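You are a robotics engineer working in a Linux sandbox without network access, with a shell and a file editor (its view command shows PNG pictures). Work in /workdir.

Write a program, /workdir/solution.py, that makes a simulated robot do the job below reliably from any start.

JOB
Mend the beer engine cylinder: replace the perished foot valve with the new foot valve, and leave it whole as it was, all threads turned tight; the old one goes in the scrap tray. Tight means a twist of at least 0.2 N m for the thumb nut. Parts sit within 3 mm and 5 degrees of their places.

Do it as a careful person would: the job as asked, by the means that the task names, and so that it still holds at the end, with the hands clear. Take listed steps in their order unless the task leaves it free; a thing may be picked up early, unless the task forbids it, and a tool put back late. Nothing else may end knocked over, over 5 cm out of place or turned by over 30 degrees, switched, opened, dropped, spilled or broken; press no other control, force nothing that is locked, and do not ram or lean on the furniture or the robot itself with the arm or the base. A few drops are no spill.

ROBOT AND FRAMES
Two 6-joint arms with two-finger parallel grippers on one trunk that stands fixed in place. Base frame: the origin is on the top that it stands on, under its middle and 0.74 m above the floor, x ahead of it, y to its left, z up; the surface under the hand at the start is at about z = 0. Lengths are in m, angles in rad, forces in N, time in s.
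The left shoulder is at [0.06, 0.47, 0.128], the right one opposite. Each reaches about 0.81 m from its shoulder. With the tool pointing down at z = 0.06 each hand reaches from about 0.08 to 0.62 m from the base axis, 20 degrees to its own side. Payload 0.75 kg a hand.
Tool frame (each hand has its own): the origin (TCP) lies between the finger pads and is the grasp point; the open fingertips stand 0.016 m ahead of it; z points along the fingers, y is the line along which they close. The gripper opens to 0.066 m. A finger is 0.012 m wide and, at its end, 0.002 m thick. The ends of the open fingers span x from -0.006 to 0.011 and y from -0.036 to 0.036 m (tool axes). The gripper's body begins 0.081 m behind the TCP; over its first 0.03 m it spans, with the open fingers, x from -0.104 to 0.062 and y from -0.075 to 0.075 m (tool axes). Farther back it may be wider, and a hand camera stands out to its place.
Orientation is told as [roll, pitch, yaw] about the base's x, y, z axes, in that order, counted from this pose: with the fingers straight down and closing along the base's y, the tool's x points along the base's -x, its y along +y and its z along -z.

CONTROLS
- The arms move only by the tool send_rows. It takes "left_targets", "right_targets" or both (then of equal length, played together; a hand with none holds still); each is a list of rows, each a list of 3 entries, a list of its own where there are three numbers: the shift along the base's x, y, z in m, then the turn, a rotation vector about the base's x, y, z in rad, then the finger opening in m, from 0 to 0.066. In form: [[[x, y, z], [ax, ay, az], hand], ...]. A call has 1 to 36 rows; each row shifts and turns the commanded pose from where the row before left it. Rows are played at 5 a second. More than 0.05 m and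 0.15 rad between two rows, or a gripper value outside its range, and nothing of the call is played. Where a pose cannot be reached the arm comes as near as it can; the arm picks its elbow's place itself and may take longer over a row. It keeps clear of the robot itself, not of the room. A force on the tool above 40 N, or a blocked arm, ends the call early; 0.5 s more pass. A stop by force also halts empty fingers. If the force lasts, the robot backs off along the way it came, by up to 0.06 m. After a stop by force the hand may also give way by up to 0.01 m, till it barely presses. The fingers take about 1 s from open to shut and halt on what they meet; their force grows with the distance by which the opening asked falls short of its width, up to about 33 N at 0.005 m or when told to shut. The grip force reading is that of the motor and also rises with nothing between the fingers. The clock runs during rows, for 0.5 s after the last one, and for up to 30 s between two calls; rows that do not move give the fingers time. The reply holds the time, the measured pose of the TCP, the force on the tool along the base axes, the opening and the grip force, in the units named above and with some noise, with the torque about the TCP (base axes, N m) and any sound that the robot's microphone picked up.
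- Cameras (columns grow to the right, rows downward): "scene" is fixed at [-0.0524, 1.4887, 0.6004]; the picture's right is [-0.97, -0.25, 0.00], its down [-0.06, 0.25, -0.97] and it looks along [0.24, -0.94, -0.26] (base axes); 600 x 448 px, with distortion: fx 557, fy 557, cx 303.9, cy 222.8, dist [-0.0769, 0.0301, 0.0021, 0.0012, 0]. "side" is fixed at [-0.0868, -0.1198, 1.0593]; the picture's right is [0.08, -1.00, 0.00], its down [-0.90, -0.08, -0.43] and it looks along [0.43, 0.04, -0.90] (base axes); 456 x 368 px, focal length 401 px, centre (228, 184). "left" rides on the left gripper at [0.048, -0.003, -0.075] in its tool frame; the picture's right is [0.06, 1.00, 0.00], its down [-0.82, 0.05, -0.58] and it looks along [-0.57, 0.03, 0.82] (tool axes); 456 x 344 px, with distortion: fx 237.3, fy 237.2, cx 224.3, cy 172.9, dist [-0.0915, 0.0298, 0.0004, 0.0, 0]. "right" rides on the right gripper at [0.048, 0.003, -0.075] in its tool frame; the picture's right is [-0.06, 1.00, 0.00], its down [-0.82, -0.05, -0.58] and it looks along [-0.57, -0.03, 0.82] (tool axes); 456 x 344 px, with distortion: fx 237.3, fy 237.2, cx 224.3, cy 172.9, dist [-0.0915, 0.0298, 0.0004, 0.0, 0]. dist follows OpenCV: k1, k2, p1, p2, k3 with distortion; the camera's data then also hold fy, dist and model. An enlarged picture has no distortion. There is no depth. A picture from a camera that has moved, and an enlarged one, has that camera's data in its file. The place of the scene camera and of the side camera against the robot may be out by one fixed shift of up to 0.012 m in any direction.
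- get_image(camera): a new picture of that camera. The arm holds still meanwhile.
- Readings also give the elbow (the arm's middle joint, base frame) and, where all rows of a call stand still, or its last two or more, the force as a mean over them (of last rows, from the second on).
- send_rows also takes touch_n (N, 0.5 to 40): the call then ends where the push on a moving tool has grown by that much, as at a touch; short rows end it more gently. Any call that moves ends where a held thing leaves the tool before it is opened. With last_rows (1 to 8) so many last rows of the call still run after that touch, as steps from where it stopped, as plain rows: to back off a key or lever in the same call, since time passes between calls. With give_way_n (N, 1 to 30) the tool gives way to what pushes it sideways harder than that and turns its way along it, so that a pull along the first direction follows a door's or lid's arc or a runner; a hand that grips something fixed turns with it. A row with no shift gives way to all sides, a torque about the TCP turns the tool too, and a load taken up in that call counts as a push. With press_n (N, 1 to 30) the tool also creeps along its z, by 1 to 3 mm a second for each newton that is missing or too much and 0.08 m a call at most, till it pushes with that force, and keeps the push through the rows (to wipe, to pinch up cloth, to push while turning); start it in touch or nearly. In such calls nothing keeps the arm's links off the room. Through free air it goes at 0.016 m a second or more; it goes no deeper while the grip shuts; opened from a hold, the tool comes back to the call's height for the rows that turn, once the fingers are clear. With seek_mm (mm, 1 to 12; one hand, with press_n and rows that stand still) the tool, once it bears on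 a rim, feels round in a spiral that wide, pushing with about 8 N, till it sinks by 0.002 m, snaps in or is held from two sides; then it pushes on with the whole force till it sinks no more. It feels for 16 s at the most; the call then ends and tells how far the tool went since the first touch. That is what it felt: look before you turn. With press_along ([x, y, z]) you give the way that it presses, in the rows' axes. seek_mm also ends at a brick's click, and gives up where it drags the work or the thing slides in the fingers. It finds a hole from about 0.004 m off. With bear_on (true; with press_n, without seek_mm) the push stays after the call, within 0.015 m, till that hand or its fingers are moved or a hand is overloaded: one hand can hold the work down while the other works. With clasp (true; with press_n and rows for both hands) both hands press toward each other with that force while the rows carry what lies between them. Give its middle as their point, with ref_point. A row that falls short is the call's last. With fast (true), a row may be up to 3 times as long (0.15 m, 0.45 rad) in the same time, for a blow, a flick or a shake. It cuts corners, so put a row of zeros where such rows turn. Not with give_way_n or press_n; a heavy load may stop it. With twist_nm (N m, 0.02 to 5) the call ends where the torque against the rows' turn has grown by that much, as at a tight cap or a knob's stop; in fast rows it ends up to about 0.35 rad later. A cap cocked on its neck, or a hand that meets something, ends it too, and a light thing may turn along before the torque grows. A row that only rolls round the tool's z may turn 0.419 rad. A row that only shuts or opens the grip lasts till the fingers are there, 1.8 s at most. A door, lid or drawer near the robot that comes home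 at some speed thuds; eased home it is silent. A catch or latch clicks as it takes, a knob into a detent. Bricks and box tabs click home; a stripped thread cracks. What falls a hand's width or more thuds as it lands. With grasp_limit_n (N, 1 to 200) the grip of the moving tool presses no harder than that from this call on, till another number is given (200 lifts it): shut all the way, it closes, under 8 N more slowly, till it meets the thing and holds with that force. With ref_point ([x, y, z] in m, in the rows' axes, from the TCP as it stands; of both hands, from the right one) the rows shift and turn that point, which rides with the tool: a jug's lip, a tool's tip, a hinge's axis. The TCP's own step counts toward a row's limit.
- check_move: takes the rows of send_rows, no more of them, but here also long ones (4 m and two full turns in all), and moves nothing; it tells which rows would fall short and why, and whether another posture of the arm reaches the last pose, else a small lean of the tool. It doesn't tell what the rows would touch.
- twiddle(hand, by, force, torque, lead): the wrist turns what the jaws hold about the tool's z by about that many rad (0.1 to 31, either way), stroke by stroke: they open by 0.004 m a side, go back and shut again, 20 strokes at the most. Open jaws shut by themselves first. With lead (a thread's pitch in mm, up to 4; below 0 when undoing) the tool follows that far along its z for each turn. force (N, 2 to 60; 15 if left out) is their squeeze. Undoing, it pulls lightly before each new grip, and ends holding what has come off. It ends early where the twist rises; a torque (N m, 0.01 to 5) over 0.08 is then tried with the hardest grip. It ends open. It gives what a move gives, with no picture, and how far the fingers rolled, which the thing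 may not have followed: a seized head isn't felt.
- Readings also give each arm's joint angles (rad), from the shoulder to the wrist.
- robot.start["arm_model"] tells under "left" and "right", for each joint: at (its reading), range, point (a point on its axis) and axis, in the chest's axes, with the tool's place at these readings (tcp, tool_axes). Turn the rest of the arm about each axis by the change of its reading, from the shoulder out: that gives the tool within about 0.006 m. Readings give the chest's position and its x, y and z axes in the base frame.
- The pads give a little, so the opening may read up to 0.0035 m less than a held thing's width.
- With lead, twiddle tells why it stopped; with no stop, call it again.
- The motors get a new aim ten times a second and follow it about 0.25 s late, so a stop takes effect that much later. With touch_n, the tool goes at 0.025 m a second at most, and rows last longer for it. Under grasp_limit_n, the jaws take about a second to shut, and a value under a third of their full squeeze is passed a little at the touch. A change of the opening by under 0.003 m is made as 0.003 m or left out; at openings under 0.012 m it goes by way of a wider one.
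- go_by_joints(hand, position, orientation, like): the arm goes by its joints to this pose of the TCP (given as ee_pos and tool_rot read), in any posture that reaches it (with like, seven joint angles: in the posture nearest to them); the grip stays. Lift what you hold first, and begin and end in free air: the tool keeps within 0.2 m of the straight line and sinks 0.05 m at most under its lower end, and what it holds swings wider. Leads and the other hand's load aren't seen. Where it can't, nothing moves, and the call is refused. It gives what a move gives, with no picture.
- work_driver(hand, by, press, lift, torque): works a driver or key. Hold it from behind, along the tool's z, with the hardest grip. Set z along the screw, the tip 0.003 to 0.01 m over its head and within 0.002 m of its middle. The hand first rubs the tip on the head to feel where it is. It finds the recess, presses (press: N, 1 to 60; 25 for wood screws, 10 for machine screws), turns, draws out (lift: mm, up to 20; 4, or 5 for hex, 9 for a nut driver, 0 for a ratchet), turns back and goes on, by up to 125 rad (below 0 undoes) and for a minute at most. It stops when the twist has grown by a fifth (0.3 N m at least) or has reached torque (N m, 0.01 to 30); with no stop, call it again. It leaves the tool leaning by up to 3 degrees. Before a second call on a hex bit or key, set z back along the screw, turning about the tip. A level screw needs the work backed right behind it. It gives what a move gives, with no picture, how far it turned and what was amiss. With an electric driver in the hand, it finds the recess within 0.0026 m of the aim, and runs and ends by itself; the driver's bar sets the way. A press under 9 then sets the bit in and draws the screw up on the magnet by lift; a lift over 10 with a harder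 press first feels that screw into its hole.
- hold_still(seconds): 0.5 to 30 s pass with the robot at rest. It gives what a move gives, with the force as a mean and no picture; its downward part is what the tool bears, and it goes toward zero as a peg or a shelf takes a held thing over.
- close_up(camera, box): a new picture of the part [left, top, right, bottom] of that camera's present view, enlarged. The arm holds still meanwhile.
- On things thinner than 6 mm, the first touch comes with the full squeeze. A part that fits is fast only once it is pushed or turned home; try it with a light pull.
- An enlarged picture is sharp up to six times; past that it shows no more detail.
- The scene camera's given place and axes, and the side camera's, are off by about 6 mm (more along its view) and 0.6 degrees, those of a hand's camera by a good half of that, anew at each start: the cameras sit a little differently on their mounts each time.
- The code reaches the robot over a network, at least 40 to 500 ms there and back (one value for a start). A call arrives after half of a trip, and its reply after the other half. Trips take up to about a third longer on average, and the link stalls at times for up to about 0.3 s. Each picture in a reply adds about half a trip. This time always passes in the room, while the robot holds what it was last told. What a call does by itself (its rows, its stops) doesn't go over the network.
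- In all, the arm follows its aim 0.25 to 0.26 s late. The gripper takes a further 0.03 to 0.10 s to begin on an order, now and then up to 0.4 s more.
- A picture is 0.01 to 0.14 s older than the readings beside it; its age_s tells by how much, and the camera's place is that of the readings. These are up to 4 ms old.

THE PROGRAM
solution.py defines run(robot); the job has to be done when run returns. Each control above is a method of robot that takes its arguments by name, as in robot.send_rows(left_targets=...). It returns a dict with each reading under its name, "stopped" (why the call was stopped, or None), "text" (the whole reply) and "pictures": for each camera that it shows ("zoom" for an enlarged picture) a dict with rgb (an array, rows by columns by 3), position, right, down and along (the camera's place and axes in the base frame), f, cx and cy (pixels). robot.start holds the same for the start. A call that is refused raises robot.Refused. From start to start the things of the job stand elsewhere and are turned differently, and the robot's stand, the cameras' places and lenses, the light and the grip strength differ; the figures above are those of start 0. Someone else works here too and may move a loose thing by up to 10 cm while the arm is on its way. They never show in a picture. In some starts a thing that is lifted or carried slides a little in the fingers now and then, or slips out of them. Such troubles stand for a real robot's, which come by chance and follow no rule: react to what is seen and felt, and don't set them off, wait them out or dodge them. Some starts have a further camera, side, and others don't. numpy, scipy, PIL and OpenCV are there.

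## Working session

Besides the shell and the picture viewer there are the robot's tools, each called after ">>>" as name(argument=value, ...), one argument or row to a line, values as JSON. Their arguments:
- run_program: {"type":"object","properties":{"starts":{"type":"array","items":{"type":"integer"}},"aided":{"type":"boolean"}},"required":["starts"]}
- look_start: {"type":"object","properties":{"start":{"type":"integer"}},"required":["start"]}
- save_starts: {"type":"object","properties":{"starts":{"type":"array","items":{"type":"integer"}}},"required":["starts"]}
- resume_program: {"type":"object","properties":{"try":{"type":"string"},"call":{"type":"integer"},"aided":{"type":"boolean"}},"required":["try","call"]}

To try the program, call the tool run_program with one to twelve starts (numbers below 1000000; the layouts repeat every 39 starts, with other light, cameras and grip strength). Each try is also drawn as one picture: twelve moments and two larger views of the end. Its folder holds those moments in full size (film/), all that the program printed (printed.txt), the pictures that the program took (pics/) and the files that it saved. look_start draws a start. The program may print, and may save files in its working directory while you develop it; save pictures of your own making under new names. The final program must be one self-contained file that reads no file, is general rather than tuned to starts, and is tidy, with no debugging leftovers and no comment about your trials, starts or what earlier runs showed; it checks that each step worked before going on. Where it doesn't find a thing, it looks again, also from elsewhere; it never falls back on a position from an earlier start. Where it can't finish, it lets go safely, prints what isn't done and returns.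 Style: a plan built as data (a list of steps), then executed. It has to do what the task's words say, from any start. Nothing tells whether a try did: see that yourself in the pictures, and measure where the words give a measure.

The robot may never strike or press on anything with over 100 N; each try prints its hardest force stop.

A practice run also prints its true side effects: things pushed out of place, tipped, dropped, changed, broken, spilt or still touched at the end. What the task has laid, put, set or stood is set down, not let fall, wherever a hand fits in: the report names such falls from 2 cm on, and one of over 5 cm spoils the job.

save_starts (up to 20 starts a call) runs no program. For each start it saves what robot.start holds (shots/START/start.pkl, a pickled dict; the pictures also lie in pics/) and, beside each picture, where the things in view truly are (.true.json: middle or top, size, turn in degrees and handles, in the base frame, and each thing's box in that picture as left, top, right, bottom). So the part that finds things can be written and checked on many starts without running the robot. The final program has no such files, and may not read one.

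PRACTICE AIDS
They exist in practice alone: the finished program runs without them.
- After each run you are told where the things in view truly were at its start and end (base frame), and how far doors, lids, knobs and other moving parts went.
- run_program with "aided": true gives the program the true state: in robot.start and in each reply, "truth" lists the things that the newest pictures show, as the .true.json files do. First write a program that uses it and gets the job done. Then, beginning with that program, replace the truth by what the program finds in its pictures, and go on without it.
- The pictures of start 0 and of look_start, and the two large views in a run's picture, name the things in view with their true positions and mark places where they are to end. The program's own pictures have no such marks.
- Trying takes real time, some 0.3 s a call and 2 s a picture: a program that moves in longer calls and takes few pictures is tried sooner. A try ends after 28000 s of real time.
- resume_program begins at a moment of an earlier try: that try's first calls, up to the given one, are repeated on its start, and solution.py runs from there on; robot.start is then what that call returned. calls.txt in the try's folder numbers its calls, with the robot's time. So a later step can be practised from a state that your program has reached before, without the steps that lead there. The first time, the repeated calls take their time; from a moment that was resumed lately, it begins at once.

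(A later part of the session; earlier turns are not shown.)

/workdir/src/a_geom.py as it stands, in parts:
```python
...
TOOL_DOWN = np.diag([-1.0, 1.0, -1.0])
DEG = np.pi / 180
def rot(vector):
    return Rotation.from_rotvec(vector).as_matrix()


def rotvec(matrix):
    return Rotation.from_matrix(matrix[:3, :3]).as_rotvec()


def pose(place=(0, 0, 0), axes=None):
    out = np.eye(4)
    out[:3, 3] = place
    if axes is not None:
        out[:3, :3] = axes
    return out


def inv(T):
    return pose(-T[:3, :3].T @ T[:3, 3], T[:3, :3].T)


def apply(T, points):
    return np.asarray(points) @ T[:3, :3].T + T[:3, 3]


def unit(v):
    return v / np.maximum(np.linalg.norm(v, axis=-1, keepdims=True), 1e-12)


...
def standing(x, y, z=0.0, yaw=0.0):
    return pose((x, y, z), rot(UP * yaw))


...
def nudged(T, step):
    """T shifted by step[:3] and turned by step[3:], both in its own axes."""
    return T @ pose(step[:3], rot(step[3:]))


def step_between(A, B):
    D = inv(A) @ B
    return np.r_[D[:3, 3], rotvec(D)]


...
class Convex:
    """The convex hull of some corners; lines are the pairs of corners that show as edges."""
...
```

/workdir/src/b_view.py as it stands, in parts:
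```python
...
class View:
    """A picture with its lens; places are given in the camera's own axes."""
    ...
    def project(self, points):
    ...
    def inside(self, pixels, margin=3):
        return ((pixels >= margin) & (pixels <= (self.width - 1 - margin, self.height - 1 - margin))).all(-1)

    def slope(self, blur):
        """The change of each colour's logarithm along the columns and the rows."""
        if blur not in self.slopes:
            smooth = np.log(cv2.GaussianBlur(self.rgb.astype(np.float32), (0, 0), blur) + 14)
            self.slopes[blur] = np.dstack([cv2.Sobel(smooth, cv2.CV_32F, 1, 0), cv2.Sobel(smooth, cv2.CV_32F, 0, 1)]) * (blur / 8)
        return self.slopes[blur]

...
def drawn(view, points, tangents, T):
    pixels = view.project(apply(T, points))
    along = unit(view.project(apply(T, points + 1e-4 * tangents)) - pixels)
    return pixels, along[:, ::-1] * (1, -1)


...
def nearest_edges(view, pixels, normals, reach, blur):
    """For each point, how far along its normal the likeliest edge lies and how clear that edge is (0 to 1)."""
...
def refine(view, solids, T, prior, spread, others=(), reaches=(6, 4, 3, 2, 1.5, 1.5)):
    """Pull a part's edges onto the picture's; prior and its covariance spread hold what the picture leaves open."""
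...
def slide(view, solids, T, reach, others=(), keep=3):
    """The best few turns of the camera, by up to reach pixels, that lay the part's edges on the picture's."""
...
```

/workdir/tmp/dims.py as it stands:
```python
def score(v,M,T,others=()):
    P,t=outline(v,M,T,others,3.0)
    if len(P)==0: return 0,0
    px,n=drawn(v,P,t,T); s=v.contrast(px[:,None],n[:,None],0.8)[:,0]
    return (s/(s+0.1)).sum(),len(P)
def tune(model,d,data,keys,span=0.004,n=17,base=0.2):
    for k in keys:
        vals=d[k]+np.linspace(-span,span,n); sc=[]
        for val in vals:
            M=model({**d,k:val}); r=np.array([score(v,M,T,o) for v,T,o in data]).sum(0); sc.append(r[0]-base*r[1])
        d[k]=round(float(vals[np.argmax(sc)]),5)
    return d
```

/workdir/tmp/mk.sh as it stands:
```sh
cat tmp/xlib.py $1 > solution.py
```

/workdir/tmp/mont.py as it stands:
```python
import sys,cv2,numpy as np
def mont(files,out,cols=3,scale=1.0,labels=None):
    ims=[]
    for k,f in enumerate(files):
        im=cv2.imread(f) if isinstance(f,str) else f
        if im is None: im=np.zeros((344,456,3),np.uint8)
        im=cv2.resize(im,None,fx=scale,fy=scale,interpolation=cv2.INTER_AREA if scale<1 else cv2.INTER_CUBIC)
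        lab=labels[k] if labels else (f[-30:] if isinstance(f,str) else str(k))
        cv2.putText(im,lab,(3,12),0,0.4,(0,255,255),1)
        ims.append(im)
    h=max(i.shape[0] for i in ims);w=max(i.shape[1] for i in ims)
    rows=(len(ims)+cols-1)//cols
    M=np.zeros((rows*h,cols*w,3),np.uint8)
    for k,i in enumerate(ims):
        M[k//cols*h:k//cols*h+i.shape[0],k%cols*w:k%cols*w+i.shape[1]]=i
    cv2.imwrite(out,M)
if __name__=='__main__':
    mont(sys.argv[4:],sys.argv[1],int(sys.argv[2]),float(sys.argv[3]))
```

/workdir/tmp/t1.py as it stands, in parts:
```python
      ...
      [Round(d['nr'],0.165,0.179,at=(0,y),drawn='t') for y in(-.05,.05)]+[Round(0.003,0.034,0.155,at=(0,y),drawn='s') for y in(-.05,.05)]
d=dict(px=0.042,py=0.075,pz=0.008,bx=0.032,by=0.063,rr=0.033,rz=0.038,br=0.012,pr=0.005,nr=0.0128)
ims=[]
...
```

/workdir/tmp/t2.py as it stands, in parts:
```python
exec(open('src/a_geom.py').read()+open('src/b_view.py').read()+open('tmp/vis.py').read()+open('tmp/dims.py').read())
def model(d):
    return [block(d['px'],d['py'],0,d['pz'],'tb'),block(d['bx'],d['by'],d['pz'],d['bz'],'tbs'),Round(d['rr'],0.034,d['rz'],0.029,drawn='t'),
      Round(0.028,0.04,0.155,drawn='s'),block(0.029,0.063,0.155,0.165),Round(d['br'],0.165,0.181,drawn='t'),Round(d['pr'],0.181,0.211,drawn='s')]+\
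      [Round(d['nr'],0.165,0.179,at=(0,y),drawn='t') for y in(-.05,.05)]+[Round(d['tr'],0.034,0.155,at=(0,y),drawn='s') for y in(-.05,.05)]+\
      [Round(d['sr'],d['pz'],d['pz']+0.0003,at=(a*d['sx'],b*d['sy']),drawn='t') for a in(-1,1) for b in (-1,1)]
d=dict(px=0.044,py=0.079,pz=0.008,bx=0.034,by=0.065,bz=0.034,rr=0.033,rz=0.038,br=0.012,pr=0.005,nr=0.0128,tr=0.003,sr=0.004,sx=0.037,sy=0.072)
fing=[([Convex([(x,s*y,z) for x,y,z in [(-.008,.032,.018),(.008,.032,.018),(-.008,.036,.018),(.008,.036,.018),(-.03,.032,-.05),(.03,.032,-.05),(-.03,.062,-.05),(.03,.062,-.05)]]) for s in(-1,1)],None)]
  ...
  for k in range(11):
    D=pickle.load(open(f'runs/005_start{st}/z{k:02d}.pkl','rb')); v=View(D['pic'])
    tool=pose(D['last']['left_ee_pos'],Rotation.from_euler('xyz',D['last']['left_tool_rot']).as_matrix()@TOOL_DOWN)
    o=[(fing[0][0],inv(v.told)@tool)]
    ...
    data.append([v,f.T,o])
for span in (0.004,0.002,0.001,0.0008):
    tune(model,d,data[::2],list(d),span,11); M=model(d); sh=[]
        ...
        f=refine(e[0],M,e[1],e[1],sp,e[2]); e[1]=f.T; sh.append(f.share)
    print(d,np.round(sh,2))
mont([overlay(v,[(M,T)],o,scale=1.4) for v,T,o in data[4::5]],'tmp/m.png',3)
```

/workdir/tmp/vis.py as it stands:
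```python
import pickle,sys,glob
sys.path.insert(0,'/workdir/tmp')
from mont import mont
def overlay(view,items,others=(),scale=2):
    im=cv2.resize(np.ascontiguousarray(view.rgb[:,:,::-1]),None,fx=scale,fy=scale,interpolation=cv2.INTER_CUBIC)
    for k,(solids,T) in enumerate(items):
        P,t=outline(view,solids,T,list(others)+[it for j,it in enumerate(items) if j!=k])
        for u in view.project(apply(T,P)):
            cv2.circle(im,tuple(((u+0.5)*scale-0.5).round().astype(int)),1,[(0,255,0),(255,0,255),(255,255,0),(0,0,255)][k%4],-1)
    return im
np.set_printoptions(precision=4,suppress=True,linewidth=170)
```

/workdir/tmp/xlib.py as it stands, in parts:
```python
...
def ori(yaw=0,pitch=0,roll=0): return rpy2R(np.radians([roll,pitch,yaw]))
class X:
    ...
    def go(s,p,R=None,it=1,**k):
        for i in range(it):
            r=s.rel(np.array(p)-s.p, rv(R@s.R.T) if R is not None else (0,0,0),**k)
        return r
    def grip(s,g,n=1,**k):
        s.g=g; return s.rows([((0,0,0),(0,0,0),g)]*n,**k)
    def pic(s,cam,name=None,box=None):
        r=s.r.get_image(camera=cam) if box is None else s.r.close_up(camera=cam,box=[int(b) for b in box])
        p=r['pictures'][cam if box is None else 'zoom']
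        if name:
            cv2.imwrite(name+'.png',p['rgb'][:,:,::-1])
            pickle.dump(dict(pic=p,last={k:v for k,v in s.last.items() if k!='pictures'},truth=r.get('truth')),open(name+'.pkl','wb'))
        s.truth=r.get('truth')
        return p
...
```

View /workdir/tmp/m.png

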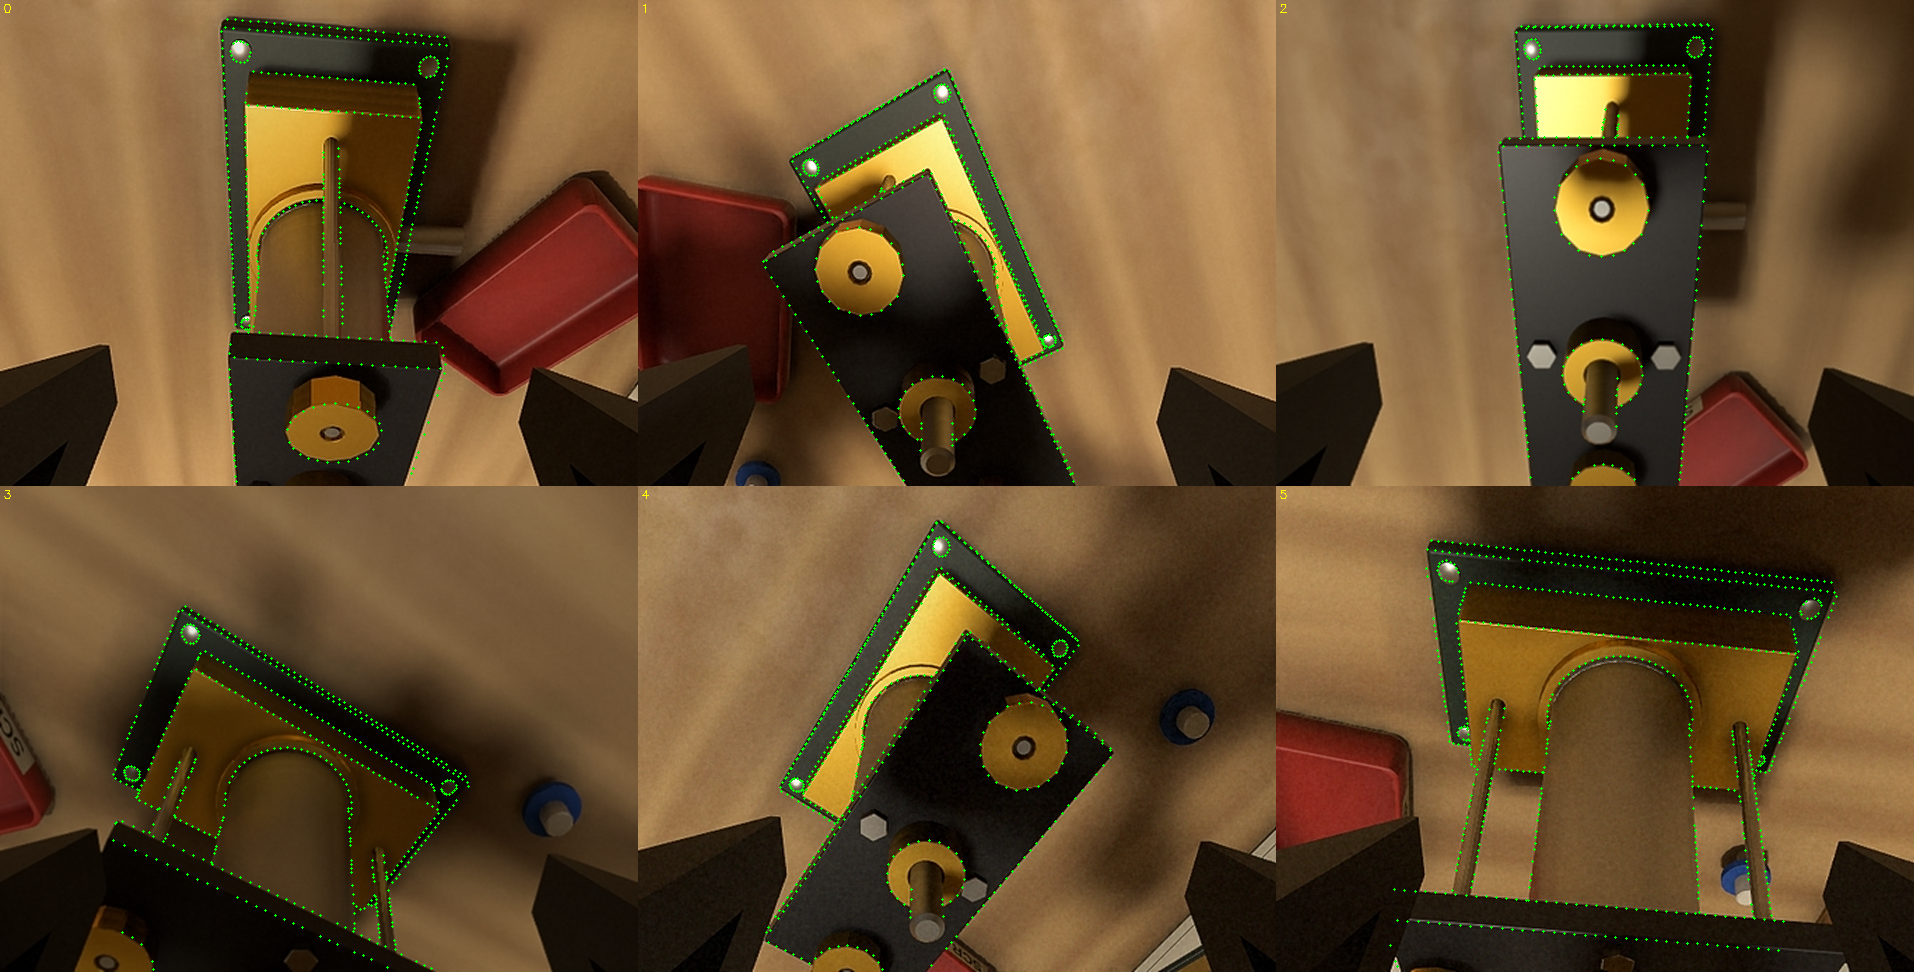

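```bash
cd /workdir; python3 - <<'E'
s=open('src/b_view.py').read()
a=s.index('        """The change of each colour'); b=s.index('        return self.slopes[blur]')
s=s[:a]+'''        """The change of each colour along the columns and the rows, against its brightness nearby."""
        if blur not in self.slopes:
            smooth = cv2.GaussianBlur(self.rgb.astype(np.float32), (0, 0), blur)
            size = 2 * int(2 + 2 * blur) + 1
            level = cv2.blur(cv2.dilate(smooth, np.ones((size, size))), (5, 5)) + 14
            self.slopes[blur] = np.dstack([cv2.Sobel(smooth, cv2.CV_32F, dx, 1 - dx) / level for dx in (1, 0)]) * (blur / 6)
'''+s[b:]
open('src/b_view.py','w').write(s)
s=open('tmp/t2.py').read()
s=s.replace("for span in (0.004,0.002,0.001,0.0008)","for span in (0.001,0.001,0.0005)").replace("py=0.079","py=0.078").replace("by=0.065","by=0.063").replace("rr=0.033","rr=0.034").replace("sy=0.072","sy=0.071").replace("br=0.012","br=0.0125").replace(",np.round(sh,2))",",np.mean(sh))")
open('tmp/t2.py','w').write(s)
E
python3 tmp/t2.py
cat > tmp/t3.py <<'E'
exec(open('src/a_geom.py').read()+open('src/b_view.py').read()+open('tmp/vis.py').read()+open('tmp/dims.py').read())
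src=open('tmp/t2.py').read(); exec(src[src.index('def model'):src.index('data=[]')])
out={}
for st,W in ((0,standing(0.3,0.1617,0,-4*DEG)),(3,standing(0.295,0.186,0,6*DEG)),(24,standing(0.303,0.187,0,-1*DEG))):
  out[st]=[]
  for k in range(15):
    D=pickle.load(open(f'runs/005_start{st}/z{k:02d}.pkl','rb')); v=View(D['pic'])
    tool=pose(D['last']['left_ee_pos'],Rotation.from_euler('xyz',D['last']['left_tool_rot']).as_matrix()@TOOL_DOWN)
    o=[(fing[0][0],inv(v.told)@tool)]
    T=inv(v.told)@W
    M=model(d); sp=np.diag([.02,.02,.02,.1,.1,.1])**2
    f=max((refine(v,M,T1,T,sp,o,reaches=(10,10,6,6,4,3,2,2)) for T1,s in slide(v,M,T,50,o)),key=lambda f:f.share)
    mount=inv(tool)@v.told
    true=W@inv(f.T)@inv(mount)
    print(st,k,round(f.share,2),np.degrees(D['last']['left_tool_rot']).round(0),'dp',((true[:3,3]-tool[:3,3])*1000).round(1),'dw',np.degrees(rotvec(true@inv(tool))).round(1),np.degrees(D['last']['left_joint angles']).round(0)[[0,1,3,4,5,6]], 'sd',np.degrees(np.sqrt(np.diag(np.linalg.inv(f.info)))[3:]).round(2))
    out[st].append(dict(q=np.array(D['last']['left_joint angles']),tool=tool,cam=v.told,T=f.T,info=f.info,W=W,F=D['last']['left_ft_force'],Tq=D['last']['left_wrist_torque']))
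  print(mount)
pickle.dump(out,open('tmp/poses.pkl','wb'))
E
python3 tmp/t3.py
```

```text
{'px': 0.0446, 'py': 0.0778, 'pz': 0.0084, 'bx': 0.034, 'by': 0.063, 'bz': 0.034, 'rr': 0.033, 'rz': 0.0388, 'br': 0.0127, 'pr': 0.0048, 'nr': 0.0126, 'tr': 0.003, 'sr': 0.0038, 'sx': 0.0372, 'sy': 0.0702} 0.7678633087979253
{'px': 0.0446, 'py': 0.0778, 'pz': 0.0082, 'bx': 0.034, 'by': 0.063, 'bz': 0.034, 'rr': 0.0328, 'rz': 0.0382, 'br': 0.0125, 'pr': 0.0048, 'nr': 0.0126, 'tr': 0.003, 'sr': 0.0038, 'sx': 0.0372, 'sy': 0.0702} 0.7706655785881027
{'px': 0.0446, 'py': 0.0778, 'pz': 0.008, 'bx': 0.034, 'by': 0.063, 'bz': 0.0338, 'rr': 0.0328, 'rz': 0.0382, 'br': 0.0124, 'pr': 0.0049, 'nr': 0.0126, 'tr': 0.0029, 'sr': 0.0038, 'sx': 0.0373, 'sy': 0.0701} 0.7706790787480946
0 0 0.82 [-0. -0.  0.] dp [-4.5  2.5  5.1] dw [-0.1  1.6 -3.5] [ 58.   1.  77.   0. 102.  59.] sd [0.06 0.06 0.09]
0 1 0.8 [  0.   0. -30.] dp [-4.1  4.3  4.8] dw [-0.2  1.4 -3.4] [ 55.  -3.  81.   0. 101.  25.] sd [0.06 0.06 0.09]
0 2 0.67 [  0.  -0. -60.] dp [-3.2  5.4  4.6] dw [-0.3  1.1 -3.4] [ 50.  -3.  82.   0. 101. -10.] sd [0.06 0.06 0.11]
0 3 0.73 [  0.  -0. -90.] dp [-0.6  5.7  4. ] dw [-0.5  1.2 -3.6] [ 46.  -0.  79.   0. 102. -44.] sd [0.06 0.07 0.12]
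0 4 0.72 [  0. -20. -90.] dp [-1.4  5.4  3.7] dw [-0.9 -0.5 -2.9] [ 27. -16. 109.  18.  78. -65.] sd [0.09 0.05 0.11]
0 5 0.71 [ -0. -20. -50.] dp [-4.7  4.7  1.2] dw [ 0.6  0.1 -2.9] [ 53. -29. 119.  -1.  70.   3.] sd [0.08 0.09 0.09]
0 6 0.73 [  0. -20. -20.] dp [-4.6  4.3  0.6] dw [ 1.3  1.  -2.5] [ 71. -17. 114. -16.  71.  55.] sd [0.08 0.09 0.11]
0 7 0.68 [ -0. -20.   0.] dp [-4.4  2.9  1. ] dw [ 1.5  1.6 -2.4] [ 76.  -8. 105. -20.  78.  79.] sd [0.1  0.09 0.14]
0 8 0.69 [  0. -10.  30.] dp [-2.7  0.7  3.6] dw [ 0.5  2.3 -3. ] [ 69.   6.  79. -10.  96.  98.] sd [0.06 0.07 0.1 ]
0 9 0.67 [ 0. -0. 60.] dp [-1.8  0.   4.8] dw [-0.5  1.6 -3.6] [ 59.  12.  62.  -0. 106. 120.] sd [0.06 0.06 0.1 ]
0 10 0.78 [  0.  -0. 100.] dp [1.8 0.1 4.5] dw [-0.8  1.9 -3.5] [ 56.  19.  53.   0. 109. 156.] sd [0.05 0.06 0.09]
0 11 0.74 [-0. 15. 45.] dp [-2.1  0.5  5.8] dw [-1.4  0.7 -3.6] [ 43.   6.  70.  16. 103.  91.] sd [0.18 0.04 0.07]
0 12 0.68 [ 0. 15. -0.] dp [-3.3  3.   6. ] dw [-1.3  1.2 -3.7] [ 45.  17.  56.  12. 118.  50.] sd [0.12 0.05 0.08]
0 13 0.69 [  0.  15. -45.] dp [-2.8  5.4  6.5] dw [-0.9  1.6 -3.6] [ 51.  23.  46.   1. 126.   6.] sd [0.18 0.05 0.08]
0 14 0.77 [  0.  -0. -45.] dp [-3.5  5.5  4.7] dw [-0.2  1.3 -3.7] [ 54.  -3.  69.  -0. 114.   8.] sd [0.08 0.07 0.11]
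[[ 0.0595 -0.8166 -0.5741  0.0486]
 [ 0.9982  0.0485  0.0344 -0.003 ]
 [-0.0002 -0.5751  0.8181 -0.0749]
 [ 0.      0.      0.      1.    ]]
3 0 0.79 [0. 0. 0.] dp [-9.7 -2.7  1.2] dw [-2.7  3.1  2.2] [ 57.  -3.  82.   0. 101.  57.] sd [0.07 0.06 0.1 ]
3 1 0.77 [  0.  -0. -30.] dp [-9.4 -2.5  1.3] dw [-2.9  2.8  2.2] [ 53.  -7.  87.   0. 101.  23.] sd [0.06 0.06 0.09]
3 2 0.7 [ -0.  -0. -60.] dp [-7.6 -2.4  1.1] dw [-3.2  2.6  2. ] [ 48.  -7.  87.   0. 101. -12.] sd [0.06 0.06 0.1 ]
3 3 0.7 [  0.   0. -90.] dp [-6.4 -1.9 -0. ] dw [-3.7  2.2  2.1] [ 44.  -4.  83.  -0. 101. -46.] sd [0.05 0.07 0.1 ]
3 4 0.72 [  0. -20. -90.] dp [-1.6 -3.8  5.4] dw [-4.3  1.3  3.1] [ 23. -19. 111.  19.  80. -69.] sd [0.08 0.05 0.11]
3 5 0.65 [ -0. -20. -49.] dp [-8.3 -3.9  1.3] dw [-3.6  3.   2.7] [ 50. -33. 122.   0.  71.   1.] sd [0.08 0.1  0.1 ]
3 6 0.7 [  0. -20. -20.] dp [-10.6  -1.1  -3.2] dw [-2.6  3.7  3.3] [ 70. -22. 119. -16.  71.  54.] sd [0.09 0.1  0.11]
3 7 0.71 [ -0. -20.   0.] dp [-9.  -0.4 -2.4] dw [-2.3  4.6  3.6] [ 76. -13. 110. -20.  78.  80.] sd [0.09 0.2  0.12]
3 8 0.68 [  0. -10.  30.] dp [-9.9 -2.4 -2.4] dw [-2.3  3.6  2.8] [ 68.   1.  85. -10.  95.  98.] sd [0.14 0.08 0.12]
3 9 0.73 [-0.  0. 60.] dp [-7.9 -2.   1.4] dw [-3.   3.5  1.8] [ 58.   7.  69.   0. 103. 118.] sd [0.05 0.06 0.11]
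3 10 0.79 [  0.   0. 100.] dp [-5.4 -1.5  0.7] dw [-3.5  3.5  1.9] [ 54.  13.  61.   0. 106. 155.] sd [0.05 0.07 0.12]
3 11 0.69 [ 0. 15. 45.] dp [-6.2 -3.8  4.3] dw [-3.2  2.6  2.1] [ 41.   2.  76.  15. 103.  89.] sd [0.12 0.05 0.08]
3 12 0.7 [ 0. 15. -0.] dp [-7.3 -1.7  2.4] dw [-2.8  2.1  1.8] [ 43.  12.  63.  11. 116.  47.] sd [0.1  0.05 0.08]
3 13 0.76 [  0.  15. -45.] dp [-7.1  0.3 -0.5] dw [-2.7  1.9  1.6] [ 49.  17.  56.   1. 122.   4.] sd [0.14 0.04 0.07]
3 14 0.71 [  0.  -0. -45.] dp [-8.7 -1.2  0.6] dw [-2.9  2.4  1.3] [ 52.  -8.  74.  -0. 114.   6.] sd [0.08 0.08 0.13]
[[ 0.0609 -0.8154 -0.5757  0.0485]
 [ 0.9981  0.0501  0.0345 -0.0034]
 [ 0.0007 -0.5767  0.8169 -0.0752]
 [ 0.      0.      0.      1.    ]]
24 0 0.77 [ 0. -0.  0.] dp [-0.9 -8.6  5. ] dw [ 0.3 -2.8  1.8] [ 56.  -3.  82.  -0. 101.  56.] sd [0.06 0.06 0.09]
24 1 0.79 [ -0.  -0. -30.] dp [-3.1 -5.8  4.8] dw [ 0.6 -2.8  1.8] [ 52.  -6.  86.   0. 101.  22.] sd [0.06 0.06 0.09]
24 2 0.71 [  0.  -0. -60.] dp [-3.7 -3.5  4.3] dw [ 0.8 -2.7  1.8] [ 47.  -6.  86.  -0. 100. -13.] sd [0.06 0.05 0.1 ]
24 3 0.71 [ -0.   0. -90.] dp [-3.4 -0.2  3.9] dw [ 0.9 -2.5  1.6] [ 43.  -3.  82.  -0. 101. -47.] sd [0.05 0.06 0.11]
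24 4 0.71 [  0. -20. -90.] dp [-5.5  4.6  1.4] dw [ 2.  -1.5  1.6] [ 22. -18. 111.  19.  80. -70.] sd [0.1  0.06 0.11]
24 5 0.7 [  0. -20. -50.] dp [-4.9 -2.6  4.2] dw [ 0.3 -2.4  1.3] [ 47. -32. 121.   1.  71.  -3.] sd [0.08 0.09 0.1 ]
24 6 0.7 [  0. -20. -20.] dp [-3.6 -9.1  6.2] dw [-0.8 -2.4  0.6] [ 69. -22. 118. -16.  70.  52.] sd [0.09 0.09 0.11]
24 7 0.66 [  0. -20.  -0.] dp [ -2.9 -11.    5.5] dw [-1.2 -2.7  0.4] [ 74. -12. 110. -19.  78.  77.] sd [0.1  0.1  0.12]
24 8 0.69 [  0. -10.  30.] dp [  1.4 -10.3   5.8] dw [-0.5 -2.8  1.2] [ 67.   2.  85. -10.  95.  97.] sd [0.06 0.08 0.1 ]
24 9 0.68 [ 0.  0. 60.] dp [ 3.7 -7.5  5. ] dw [ 0.2 -2.9  1.8] [ 57.   8.  68.   0. 104. 117.] sd [0.06 0.06 0.1 ]
24 10 0.79 [  0.   0. 100.] dp [ 6.6 -4.   5.1] dw [ 0.3 -2.3  2. ] [ 53.  14.  59.   0. 106. 154.] sd [0.06 0.05 0.09]
24 11 0.78 [-0. 15. 45.] dp [ 3.5 -6.1  2. ] dw [ 1.5 -2.2  2.1] [ 40.   3.  75.  15. 103.  88.] sd [0.17 0.04 0.06]
24 12 0.77 [-0. 15. -1.] dp [-0.6 -8.5  1.8] dw [ 1.6 -2.6  2.2] [ 43.  13.  61.  11. 116.  46.] sd [0.1  0.04 0.07]
24 13 0.67 [  0.  15. -45.] dp [ 3.9 -5.4  6. ] dw [0.4 0.5 2. ] [ 48.  18.  54.   1. 123.   3.] sd [0.39 0.04 0.07]
24 14 0.79 [  0.   0. -45.] dp [-3.9 -4.7  4.7] dw [ 0.5 -2.6  2.3] [ 50.  -7.  73.  -0. 114.   5.] sd [0.07 0.07 0.11]
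[[ 0.0588 -0.8166 -0.5742  0.0484]
 [ 0.9983  0.0478  0.0343 -0.003 ]
 [-0.0005 -0.5752  0.818  -0.0751]
 [ 0.      0.      0.      1.    ]]
```

```bash
cd /workdir; cat > tmp/t4.py <<'E'
exec(open('src/a_geom.py').read()+open('src/b_view.py').read()+open('tmp/vis.py').read())
from scipy.optimize import least_squares
out=pickle.load(open('tmp/poses.pkl','rb'))
def chain(am,q):
    T=pose((0,0,0.128)); fr=[]
    for j in (0,1,3,4,5,6):
        a=np.array(am['axis'][j]);p=np.array(am['point'][j])
        fr.append((T[:3,:3]@a,apply(T,p),T[:3,:3].copy()))
        R=rot(a*(q[j]-am['at'][j])); T=T@pose(p-R@p,R)
    return fr,apply(T,am['tcp'])
for mode in ('off','off+grav','off+grav+scale','off+grav+geo','off+grav+play'):
 for st,data in out.items():
    am=pickle.load(open(f'shots/{st}/start.pkl','rb'))['arm_model']['left']
    data=[d for k,d in enumerate(data) if not(st==24 and k==13)]
    def res(x,show=False):
        r=[];e=[]
        for d in data:
            fr,tcp=chain(am,d['q']); E=np.eye(4); q=d['q'][[0,1,3,4,5,6]]
            tool=d['tool']
            masses=[(1,0.8,(fr[1][1]+fr[2][1])/2),(2,0.6,(fr[2][1]+fr[4][1])/2),(4,0.4,fr[5][1]*.5+fr[4][1]*.5),(5,0.5,apply(tool,(-0.008,0,-0.1)))]
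            for j,(a,p,Rj) in enumerate(fr):
                tq=sum(np.cross(c-p,(0,0,-9.81*m))@a for k,m,c in masses if k>=j)
                dq=x[j]
                if 'grav' in mode: dq+=x[15+j]*tq
                if 'scale' in mode: dq+=x[21+j]*(q[j]-[0.9,0,1.4,0,1.7,0.8][j])
                if 'play' in mode: dq+=x[21+j]*np.tanh(tq/0.03)
                R=rot(a*dq); E=E@pose(p-R@p,R)
                if 'geo' in mode:
                    R=rot(Rj@x[27+6*j+3:27+6*j+6]); E=E@pose(p-R@p+Rj@x[27+6*j:27+6*j+3],R)
            cam=nudged(E@d['cam'],x[6:12]); W=d['W']@standing(x[12],x[13],0,x[14])
            s=step_between(d['T'],inv(cam)@W)
            cov=np.linalg.inv(d['info'])*2+np.diag([1e-4]*3+[1e-3]*3)**2
            r.append(np.linalg.cholesky(np.linalg.inv(cov)).T@s)
            tt=W@inv(d['T'])@inv(d['cam'])@tool; tm=cam@inv(d['cam'])@tool
            e.append(np.r_[(tt-tm)[:3,3]*1000,np.degrees(rotvec(tt@inv(tm)))])
        if show: return np.array(e)
        return np.r_[np.concatenate(r),x/sd]
    sd=np.r_[[0.05]*6,[0.004]*3,[0.006]*3,0.0005,0.0005,0.006,[0.02]*6,[0.02]*6,np.tile([0.001]*3+[0.005]*3,6)]
    s=least_squares(res,np.zeros(len(sd)),x_scale=sd,max_nfev=6)
    e=res(s.x,True); x=s.x
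    print(mode,st,'cost',round(s.cost),'rms',e.std(0).round(2),'dq',np.degrees(x[:6]).round(1),'mount',(x[6:9]*1000).round(1),np.degrees(x[9:12]).round(2),'W',(x[12:14]*1000).round(1),np.degrees(x[14]).round(1),'\n     grav',np.degrees(x[15:21]).round(2),'sc',np.degrees(x[21:27]).round(2))
E
time python3 tmp/t4.py
```

```text
off 0 cost 90 rms [0.5  0.34 0.52 0.04 0.18 0.07] dq [-0.8 -0.1 -0.1  1.3  0.6 -3.6] mount [-0.7 -0.8 -4.4] [0.21 0.2  0.21] W [ 0.2 -0.3] 0.3 
     grav [0. 0. 0. 0. 0. 0.] sc [0. 0. 0. 0. 0. 0.]
off 3 cost 148 rms [0.5  0.57 0.64 0.1  0.22 0.1 ] dq [-1.2  0.1 -0.6  4.2 -0.4  1.9] mount [-0.5 -2.3  1.4] [0.06 0.23 0.12] W [ 3.  -4.6] 0.2 
     grav [0. 0. 0. 0. 0. 0.] sc [0. 0. 0. 0. 0. 0.]
off 24 cost 63 rms [0.45 0.3  0.51 0.09 0.14 0.06] dq [ 1.4 -0.   0.2 -2.5 -1.4  1.9] mount [-4.9  1.  -4.9] [0.01 0.04 0.03] W [ 1.3 -1. ] -0.8 
     grav [0. 0. 0. 0. 0. 0.] sc [0. 0. 0. 0. 0. 0.]
off+grav 0 cost 78 rms [0.54 0.3  0.42 0.06 0.18 0.07] dq [-0.8 -0.2 -1.1  1.3  1.  -3.6] mount [-0.7 -1.8 -2.9] [0.19 0.2  0.21] W [-0.4  0.3] 0.3 
     grav [0.   0.01 0.22 0.64 0.25 0.01] sc [0. 0. 0. 0. 0. 0.]
off+grav 3 cost 104 rms [0.52 0.76 0.64 0.18 0.2  0.09] dq [-1.2 -0.6 -0.8  4.2  0.1  1.9] mount [-0.3 -3.7  3.5] [0.05 0.22 0.1 ] W [ 1.6 -2.5] 0.2 
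     grav [0.   0.07 0.06 1.3  0.7  0.01] sc [0. 0. 0. 0. 0. 0.]
off+grav 24 cost 48 rms [0.39 0.33 0.48 0.07 0.14 0.08] dq [ 1.4 -0.5 -0.1 -2.5 -1.1  1.9] mount [-4.8  0.1 -3.8] [-0.01  0.03  0.03] W [0.2 0.2] -0.8 
     grav [ 0.    0.04  0.07  0.8   0.31 -0.01] sc [0. 0. 0. 0. 0. 0.]
off+grav+scale 0 cost 73 rms [0.57 0.31 0.39 0.06 0.18 0.07] dq [-0.8 -0.2 -1.1  1.3  1.2 -3.5] mount [-0.8 -2.1 -2. ] [0.2  0.21 0.21] W [-0.2  0.1] 0.3 
     grav [0.   0.02 0.13 0.75 0.22 0.01] sc [ 0.2   0.32  0.42  0.15  0.23 -0.02]
off+grav+scale 3 cost 80 rms [0.53 0.75 0.64 0.15 0.21 0.13] dq [-1.2 -0.3 -0.3  4.2  0.1  2. ] mount [-0.6 -4.   4.1] [0.11 0.24 0.09] W [ 0.7 -1.2] 0.3 
     grav [-0.   -0.09 -0.   -0.45  0.35 -0.01] sc [ 0.71  0.83 -0.16 -0.9  -0.46  0.03]
off+grav+scale 24 cost 43 rms [0.42 0.31 0.43 0.06 0.14 0.07] dq [ 1.5 -0.2  0.2 -2.5 -0.8  2. ] mount [-5.1 -0.6 -2.4] [0.   0.04 0.04] W [0.2 0.2] -0.7 
     grav [-0.   -0.   -0.13  0.46  0.09 -0.01] sc [ 0.42  0.57  0.38 -0.09 -0.03  0.01]
off+grav+geo 0 cost 51 rms [0.44 0.23 0.43 0.06 0.15 0.07] dq [-0.4 -0.  -0.3  1.3  1.  -3.5] mount [-0.8 -2.3 -2.6] [0.13 0.26 0.21] W [-0.1  0. ] 0.1 
     grav [-0.   -0.03  0.01  0.66  0.08  0.01] sc [-0. -0. -0.  0.  0.  0.]
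off+grav+geo 3 cost 51 rms [0.52 0.35 0.58 0.09 0.2  0.08] dq [-0.9  0.2 -1.4  4.2 -0.   2.2] mount [-0.7 -2.7  1.8] [0.04 0.26 0.19] W [ 0.3 -0.4] 0.1 
     grav [-0.    0.04  0.18  1.03  0.52 -0.  ] sc [-0. -0.  0.  0. -0.  0.]
off+grav+geo 24 cost 42 rms [0.4  0.28 0.48 0.07 0.13 0.08] dq [ 1.3 -0.2  0.1 -2.5 -1.1  2.1] mount [-5.  -0.2 -3.2] [-0.01  0.01  0.06] W [0.2 0.1] -0.6 
     grav [ 0.    0.02  0.03  0.86  0.2  -0.01] sc [0. 0. 0. 0. 0. 0.]
off+grav+play 0 cost 71 rms [0.55 0.3  0.42 0.06 0.18 0.07] dq [-0.8 -0.1 -1.   1.3  0.9 -3.5] mount [-0.7 -1.7 -3.1] [0.17 0.2  0.22] W [-0.3  0.2] 0.3 
     grav [ 0.   -0.01  0.22  0.35 -0.14  0.01] sc [ 0.   -0.01 -0.15  0.04  0.04  0.22]
off+grav+play 3 cost 96 rms [0.49 0.76 0.66 0.17 0.2  0.09] dq [-1.2 -0.5 -0.1  4.2 -0.1  2. ] mount [-0.5 -3.4  3. ] [0.04 0.24 0.09] W [ 1.4 -2.3] 0.2 
     grav [-0.    0.05 -0.07  0.84  0.62  0.01] sc [-0.   -0.09 -0.02  0.07 -0.    0.27]
off+grav+play 24 cost 47 rms [0.4  0.32 0.48 0.07 0.13 0.08] dq [ 1.4 -0.4 -0.1 -2.5 -1.1  1.9] mount [-4.9  0.2 -3.9] [-0.02  0.04  0.02] W [0.2 0.1] -0.8 
     grav [-0.    0.03  0.09  0.7   0.14 -0.01] sc [ 0.   -0.06 -0.02  0.01  0.02 -0.23]
real	0m56.799s
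user	1m4.121s
sys	0m0.084s
```

```bash
cd /workdir; cat > tmp/e3.py <<'E'
def run(robot):
    x=X(robot)
    x.go([x.p[0],x.p[1],0.3]); x.go([0.2,0.3,0.3],ori(-120)); x.go([0.2,0.3,0.27],ori(-120,25),it=2)
    for g in (0.066,0.05,0.035,0.02,0.01):
        x.grip(g,3); x.pic('left',f'w{int(g*1000):02d}'); x.pic('left',f'f{int(g*1000):02d}',[124,105,324,255]); x.pic('left',f'g{int(g*1000):02d}',[174,115,274,190])
E
sh tmp/mk.sh tmp/e3.py
```

```text
(no output)
```

>>> run_program(
  starts=[0],
)

```text
start 0: the program ran to its end; ended at 16 s after 24 calls; force stops 0; side effects: none; picture: runs/006_start0/film.png
truly, at the start (base frame, m): foot valve middle [0.47, 0.219, 0.017], turned 52.0 degrees; steel barrel middle [0.3, 0.162, 0.097], turned -94.0 degrees; piston middle [0.3, 0.161, 0.136], turned -94.0 degrees; top cover middle [0.3, 0.162, 0.165], turned -94.0 degrees; thumb nut middle [0.304, 0.211, 0.172], turned -94.0 degrees; thumb nut middle [0.296, 0.112, 0.172], turned -94.0 degrees; scrap tray top [0.414, 0.114, 0.004], turned 49.0 degrees; tasting glass middle [0.285, -0.645, 0.035], turned 86.0 degrees; tasting glass middle [0.373, -0.652, 0.035], turned 86.0 degrees; tasting glass middle [0.197, -0.638, 0.035], turned 86.0 degrees; valve spindle middle [0.344, -0.243, 0.043], turned 86.0 degrees; coil spring middle [0.286, -0.239, 0.037], turned 86.0 degrees; leaflet middle [0.577, -0.382, 0.133], turned -94.0 degrees; red miniature middle [0.365, -0.736, 0.053], turned -94.0 degrees; scrap tray middle [0.414, 0.114, 0.013], turned 49.0 degrees; sealing ring middle [0.29, -0.181, 0.033], turned 86.0 degrees
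truly, at the end (base frame, m): foot valve middle [0.47, 0.219, 0.017], turned 52.0 degrees; steel barrel middle [0.3, 0.162, 0.097], turned -94.0 degrees; piston middle [0.3, 0.161, 0.136], turned -94.0 degrees; top cover middle [0.3, 0.162, 0.165], turned -94.0 degrees; thumb nut middle [0.304, 0.211, 0.172], turned -94.0 degrees; thumb nut middle [0.296, 0.112, 0.172], turned -94.0 degrees; scrap tray top [0.414, 0.114, 0.004], turned 49.0 degrees; tasting glass middle [0.285, -0.645, 0.035], turned 86.0 degrees; tasting glass middle [0.373, -0.652, 0.035], turned 86.0 degrees; tasting glass middle [0.197, -0.638, 0.035], turned 86.0 degrees; valve spindle middle [0.344, -0.243, 0.043], turned 86.0 degrees; coil spring middle [0.286, -0.239, 0.037], turned 86.0 degrees; leaflet middle [0.577, -0.382, 0.133], turned -94.0 degrees; scrap tray middle [0.414, 0.114, 0.013], turned 49.0 degrees; red miniature middle [0.365, -0.736, 0.053], turned -94.0 degrees; sealing ring middle [0.29, -0.181, 0.033], turned 86.0 degrees
```

```bash
cd /workdir/runs/006_start0; python3 ../../tmp/mont.py ../../tmp/m.png 3 1.4 w66.png f66.png f35.png w20.png g20.png g10.png
```

```text
(no output)
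```

View /workdir/tmp/m.png

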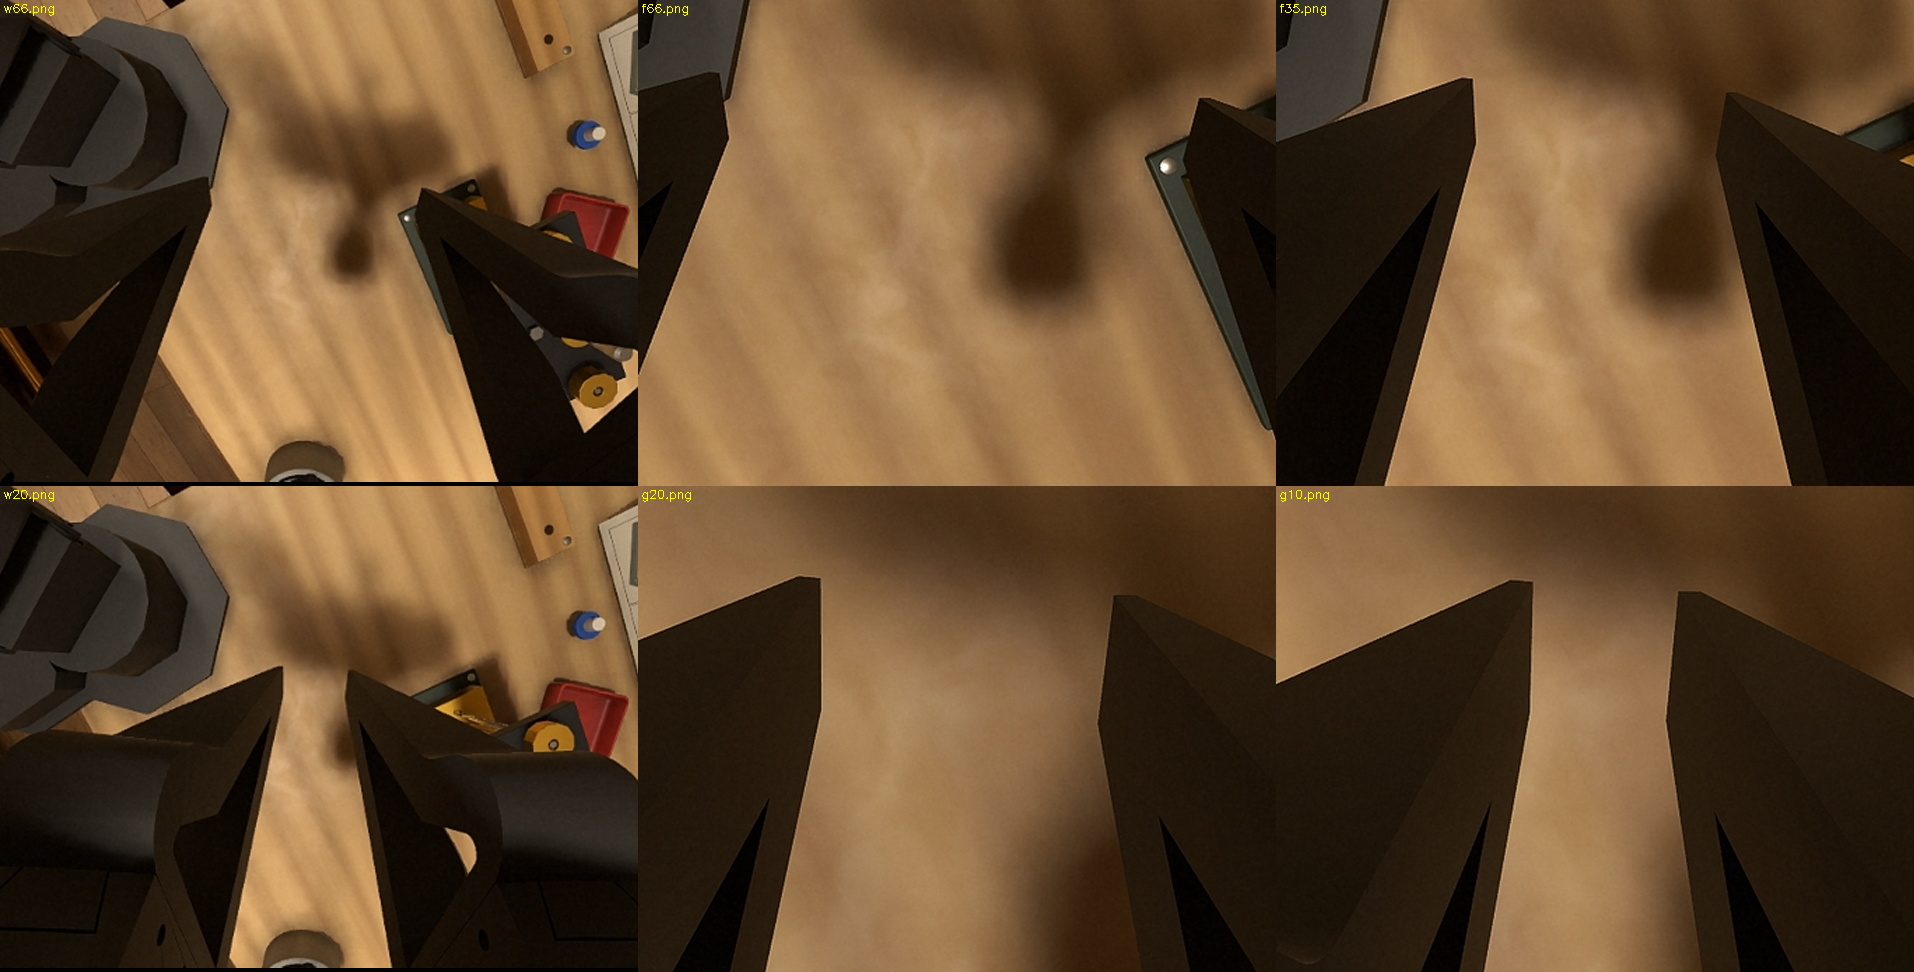

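```bash
cd /workdir; cat > tmp/t5.py <<'E'
exec(open('src/a_geom.py').read()+open('src/b_view.py').read()+open('tmp/vis.py').read()+open('tmp/dims.py').read())
from scipy.optimize import least_squares
def fingers(d,w):
    out=[]
    for s in (-1,1):
        c=[(d['x1'],d['y0'],d['z0']),(d['x0'],d['y0'],d['z0']),(d['x1'],d['y0']+d['t'],d['z0']),(d['x0'],d['y0']+d['t'],d['z0']),
           (d['X1'],d['Y0'],-0.04),(d['X0'],d['Y0'],-0.04),(d['X1'],d['Y1'],-0.04),(d['X0'],d['Y1'],-0.04)]
        out.append(Convex([(x,s*(w/2+y),z) for x,y,z in c],[(0,1),(0,2),(1,5),(2,6)]))
    return out
d=dict(x1=0.006,x0=-0.006,y0=0.0,z0=0.016,t=0.002,X1=0.024,X0=-0.024,Y0=0.003,Y1=0.025)
data=[]
for n in 'f50 f35 f20 f10 w50 w35 w20 w66 g20 g10'.split():
    D=pickle.load(open(f'runs/006_start0/{n}.pkl','rb')); v=View(D['pic'])
    tool=pose(D['last']['left_ee_pos'],Rotation.from_euler('xyz',D['last']['left_tool_rot']).as_matrix()@TOOL_DOWN)
    data.append([v,inv(v.told)@tool,D['last']['left_opening']])
Ts=np.array([step_between(data[0][1],e[1]) for e in data]); print(Ts.std(0)); T0=nudged(data[0][1],Ts.mean(0)); print(inv(T0))
T=inv(nudged(inv(T0),np.r_[-0.0008,-0.0015,-0.0033,np.array([.19,.2,.21])*DEG])); print(inv(T))
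keys=list(d); x0=np.array([d[k] for k in keys]+[0]); x=x0.copy()
def pts(x,w):
    M=fingers(dict(zip(keys,x)),w); P=[];Tn=[]
    for m in M:
        for (a,b),n in zip(m.lines,(8,2,20,20)):
            u=(np.arange(n)+.5)/n*(0.85 if n==20 else 1); P.append(m.corners[a]+u[:,None]*(m.corners[b]-m.corners[a])+[0,x[-1],0]); Tn.append(np.tile(unit(m.corners[b]-m.corners[a]),(n,1)))
    return np.vstack(P),np.vstack(Tn)
for reach in (20,20,12,8,5,3,2,2):
    obs=[]
    for v,_,w in data:
        px,n=drawn(v,*pts(x,w),T); s,c=nearest_edges(v,px,n,reach,1.0); obs.append((px+n*s[:,None],n,c*v.inside(px)))
    def res(x): return np.r_[np.concatenate([((v.project(apply(T,pts(x,w)[0]))-o[0])*o[1]).sum(1)*o[2] for (v,_,w),o in zip(data,obs)]),(x-x0)/0.003]
    r=least_squares(res,x,loss='cauchy',f_scale=reach/3,x_scale=0.001); x=r.x
print(dict(zip(keys+['dy'],(x*1000).round(2))),np.median(np.abs(r.fun)))
mont([overlay(v,[(fingers(dict(zip(keys,x)),w),nudged(T,[0,x[-1],0,0,0,0]))],scale=1.3) for v,_,w in data[1::3]],'tmp/m.png',3)
E
time python3 tmp/t5.py
```

```text
[0.     0.     0.0001 0.0005 0.0006 0.0004]
[[ 0.06   -0.8166 -0.574   0.0484]
 [ 0.9982  0.0492  0.0342 -0.0031]
 [ 0.0003 -0.5751  0.8181 -0.0748]
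 [ 0.      0.      0.      1.    ]]
[[ 0.059  -0.8188 -0.5711  0.0515]
 [ 0.9982  0.0457  0.0376 -0.0041]
 [-0.0047 -0.5723  0.82   -0.0766]
 [ 0.      0.      0.      1.    ]]
{'x1': np.float64(8.79), 'x0': np.float64(-1.26), 'y0': np.float64(-0.1), 'z0': np.float64(16.93), 't': np.float64(1.66), 'X1': np.float64(20.17), 'X0': np.float64(-20.34), 'Y0': np.float64(5.28), 'Y1': np.float64(26.71), 'dy': np.float64(-0.48)} 0.1751101156022693
real	0m2.230s
user	0m3.991s
sys	0m0.088s
```

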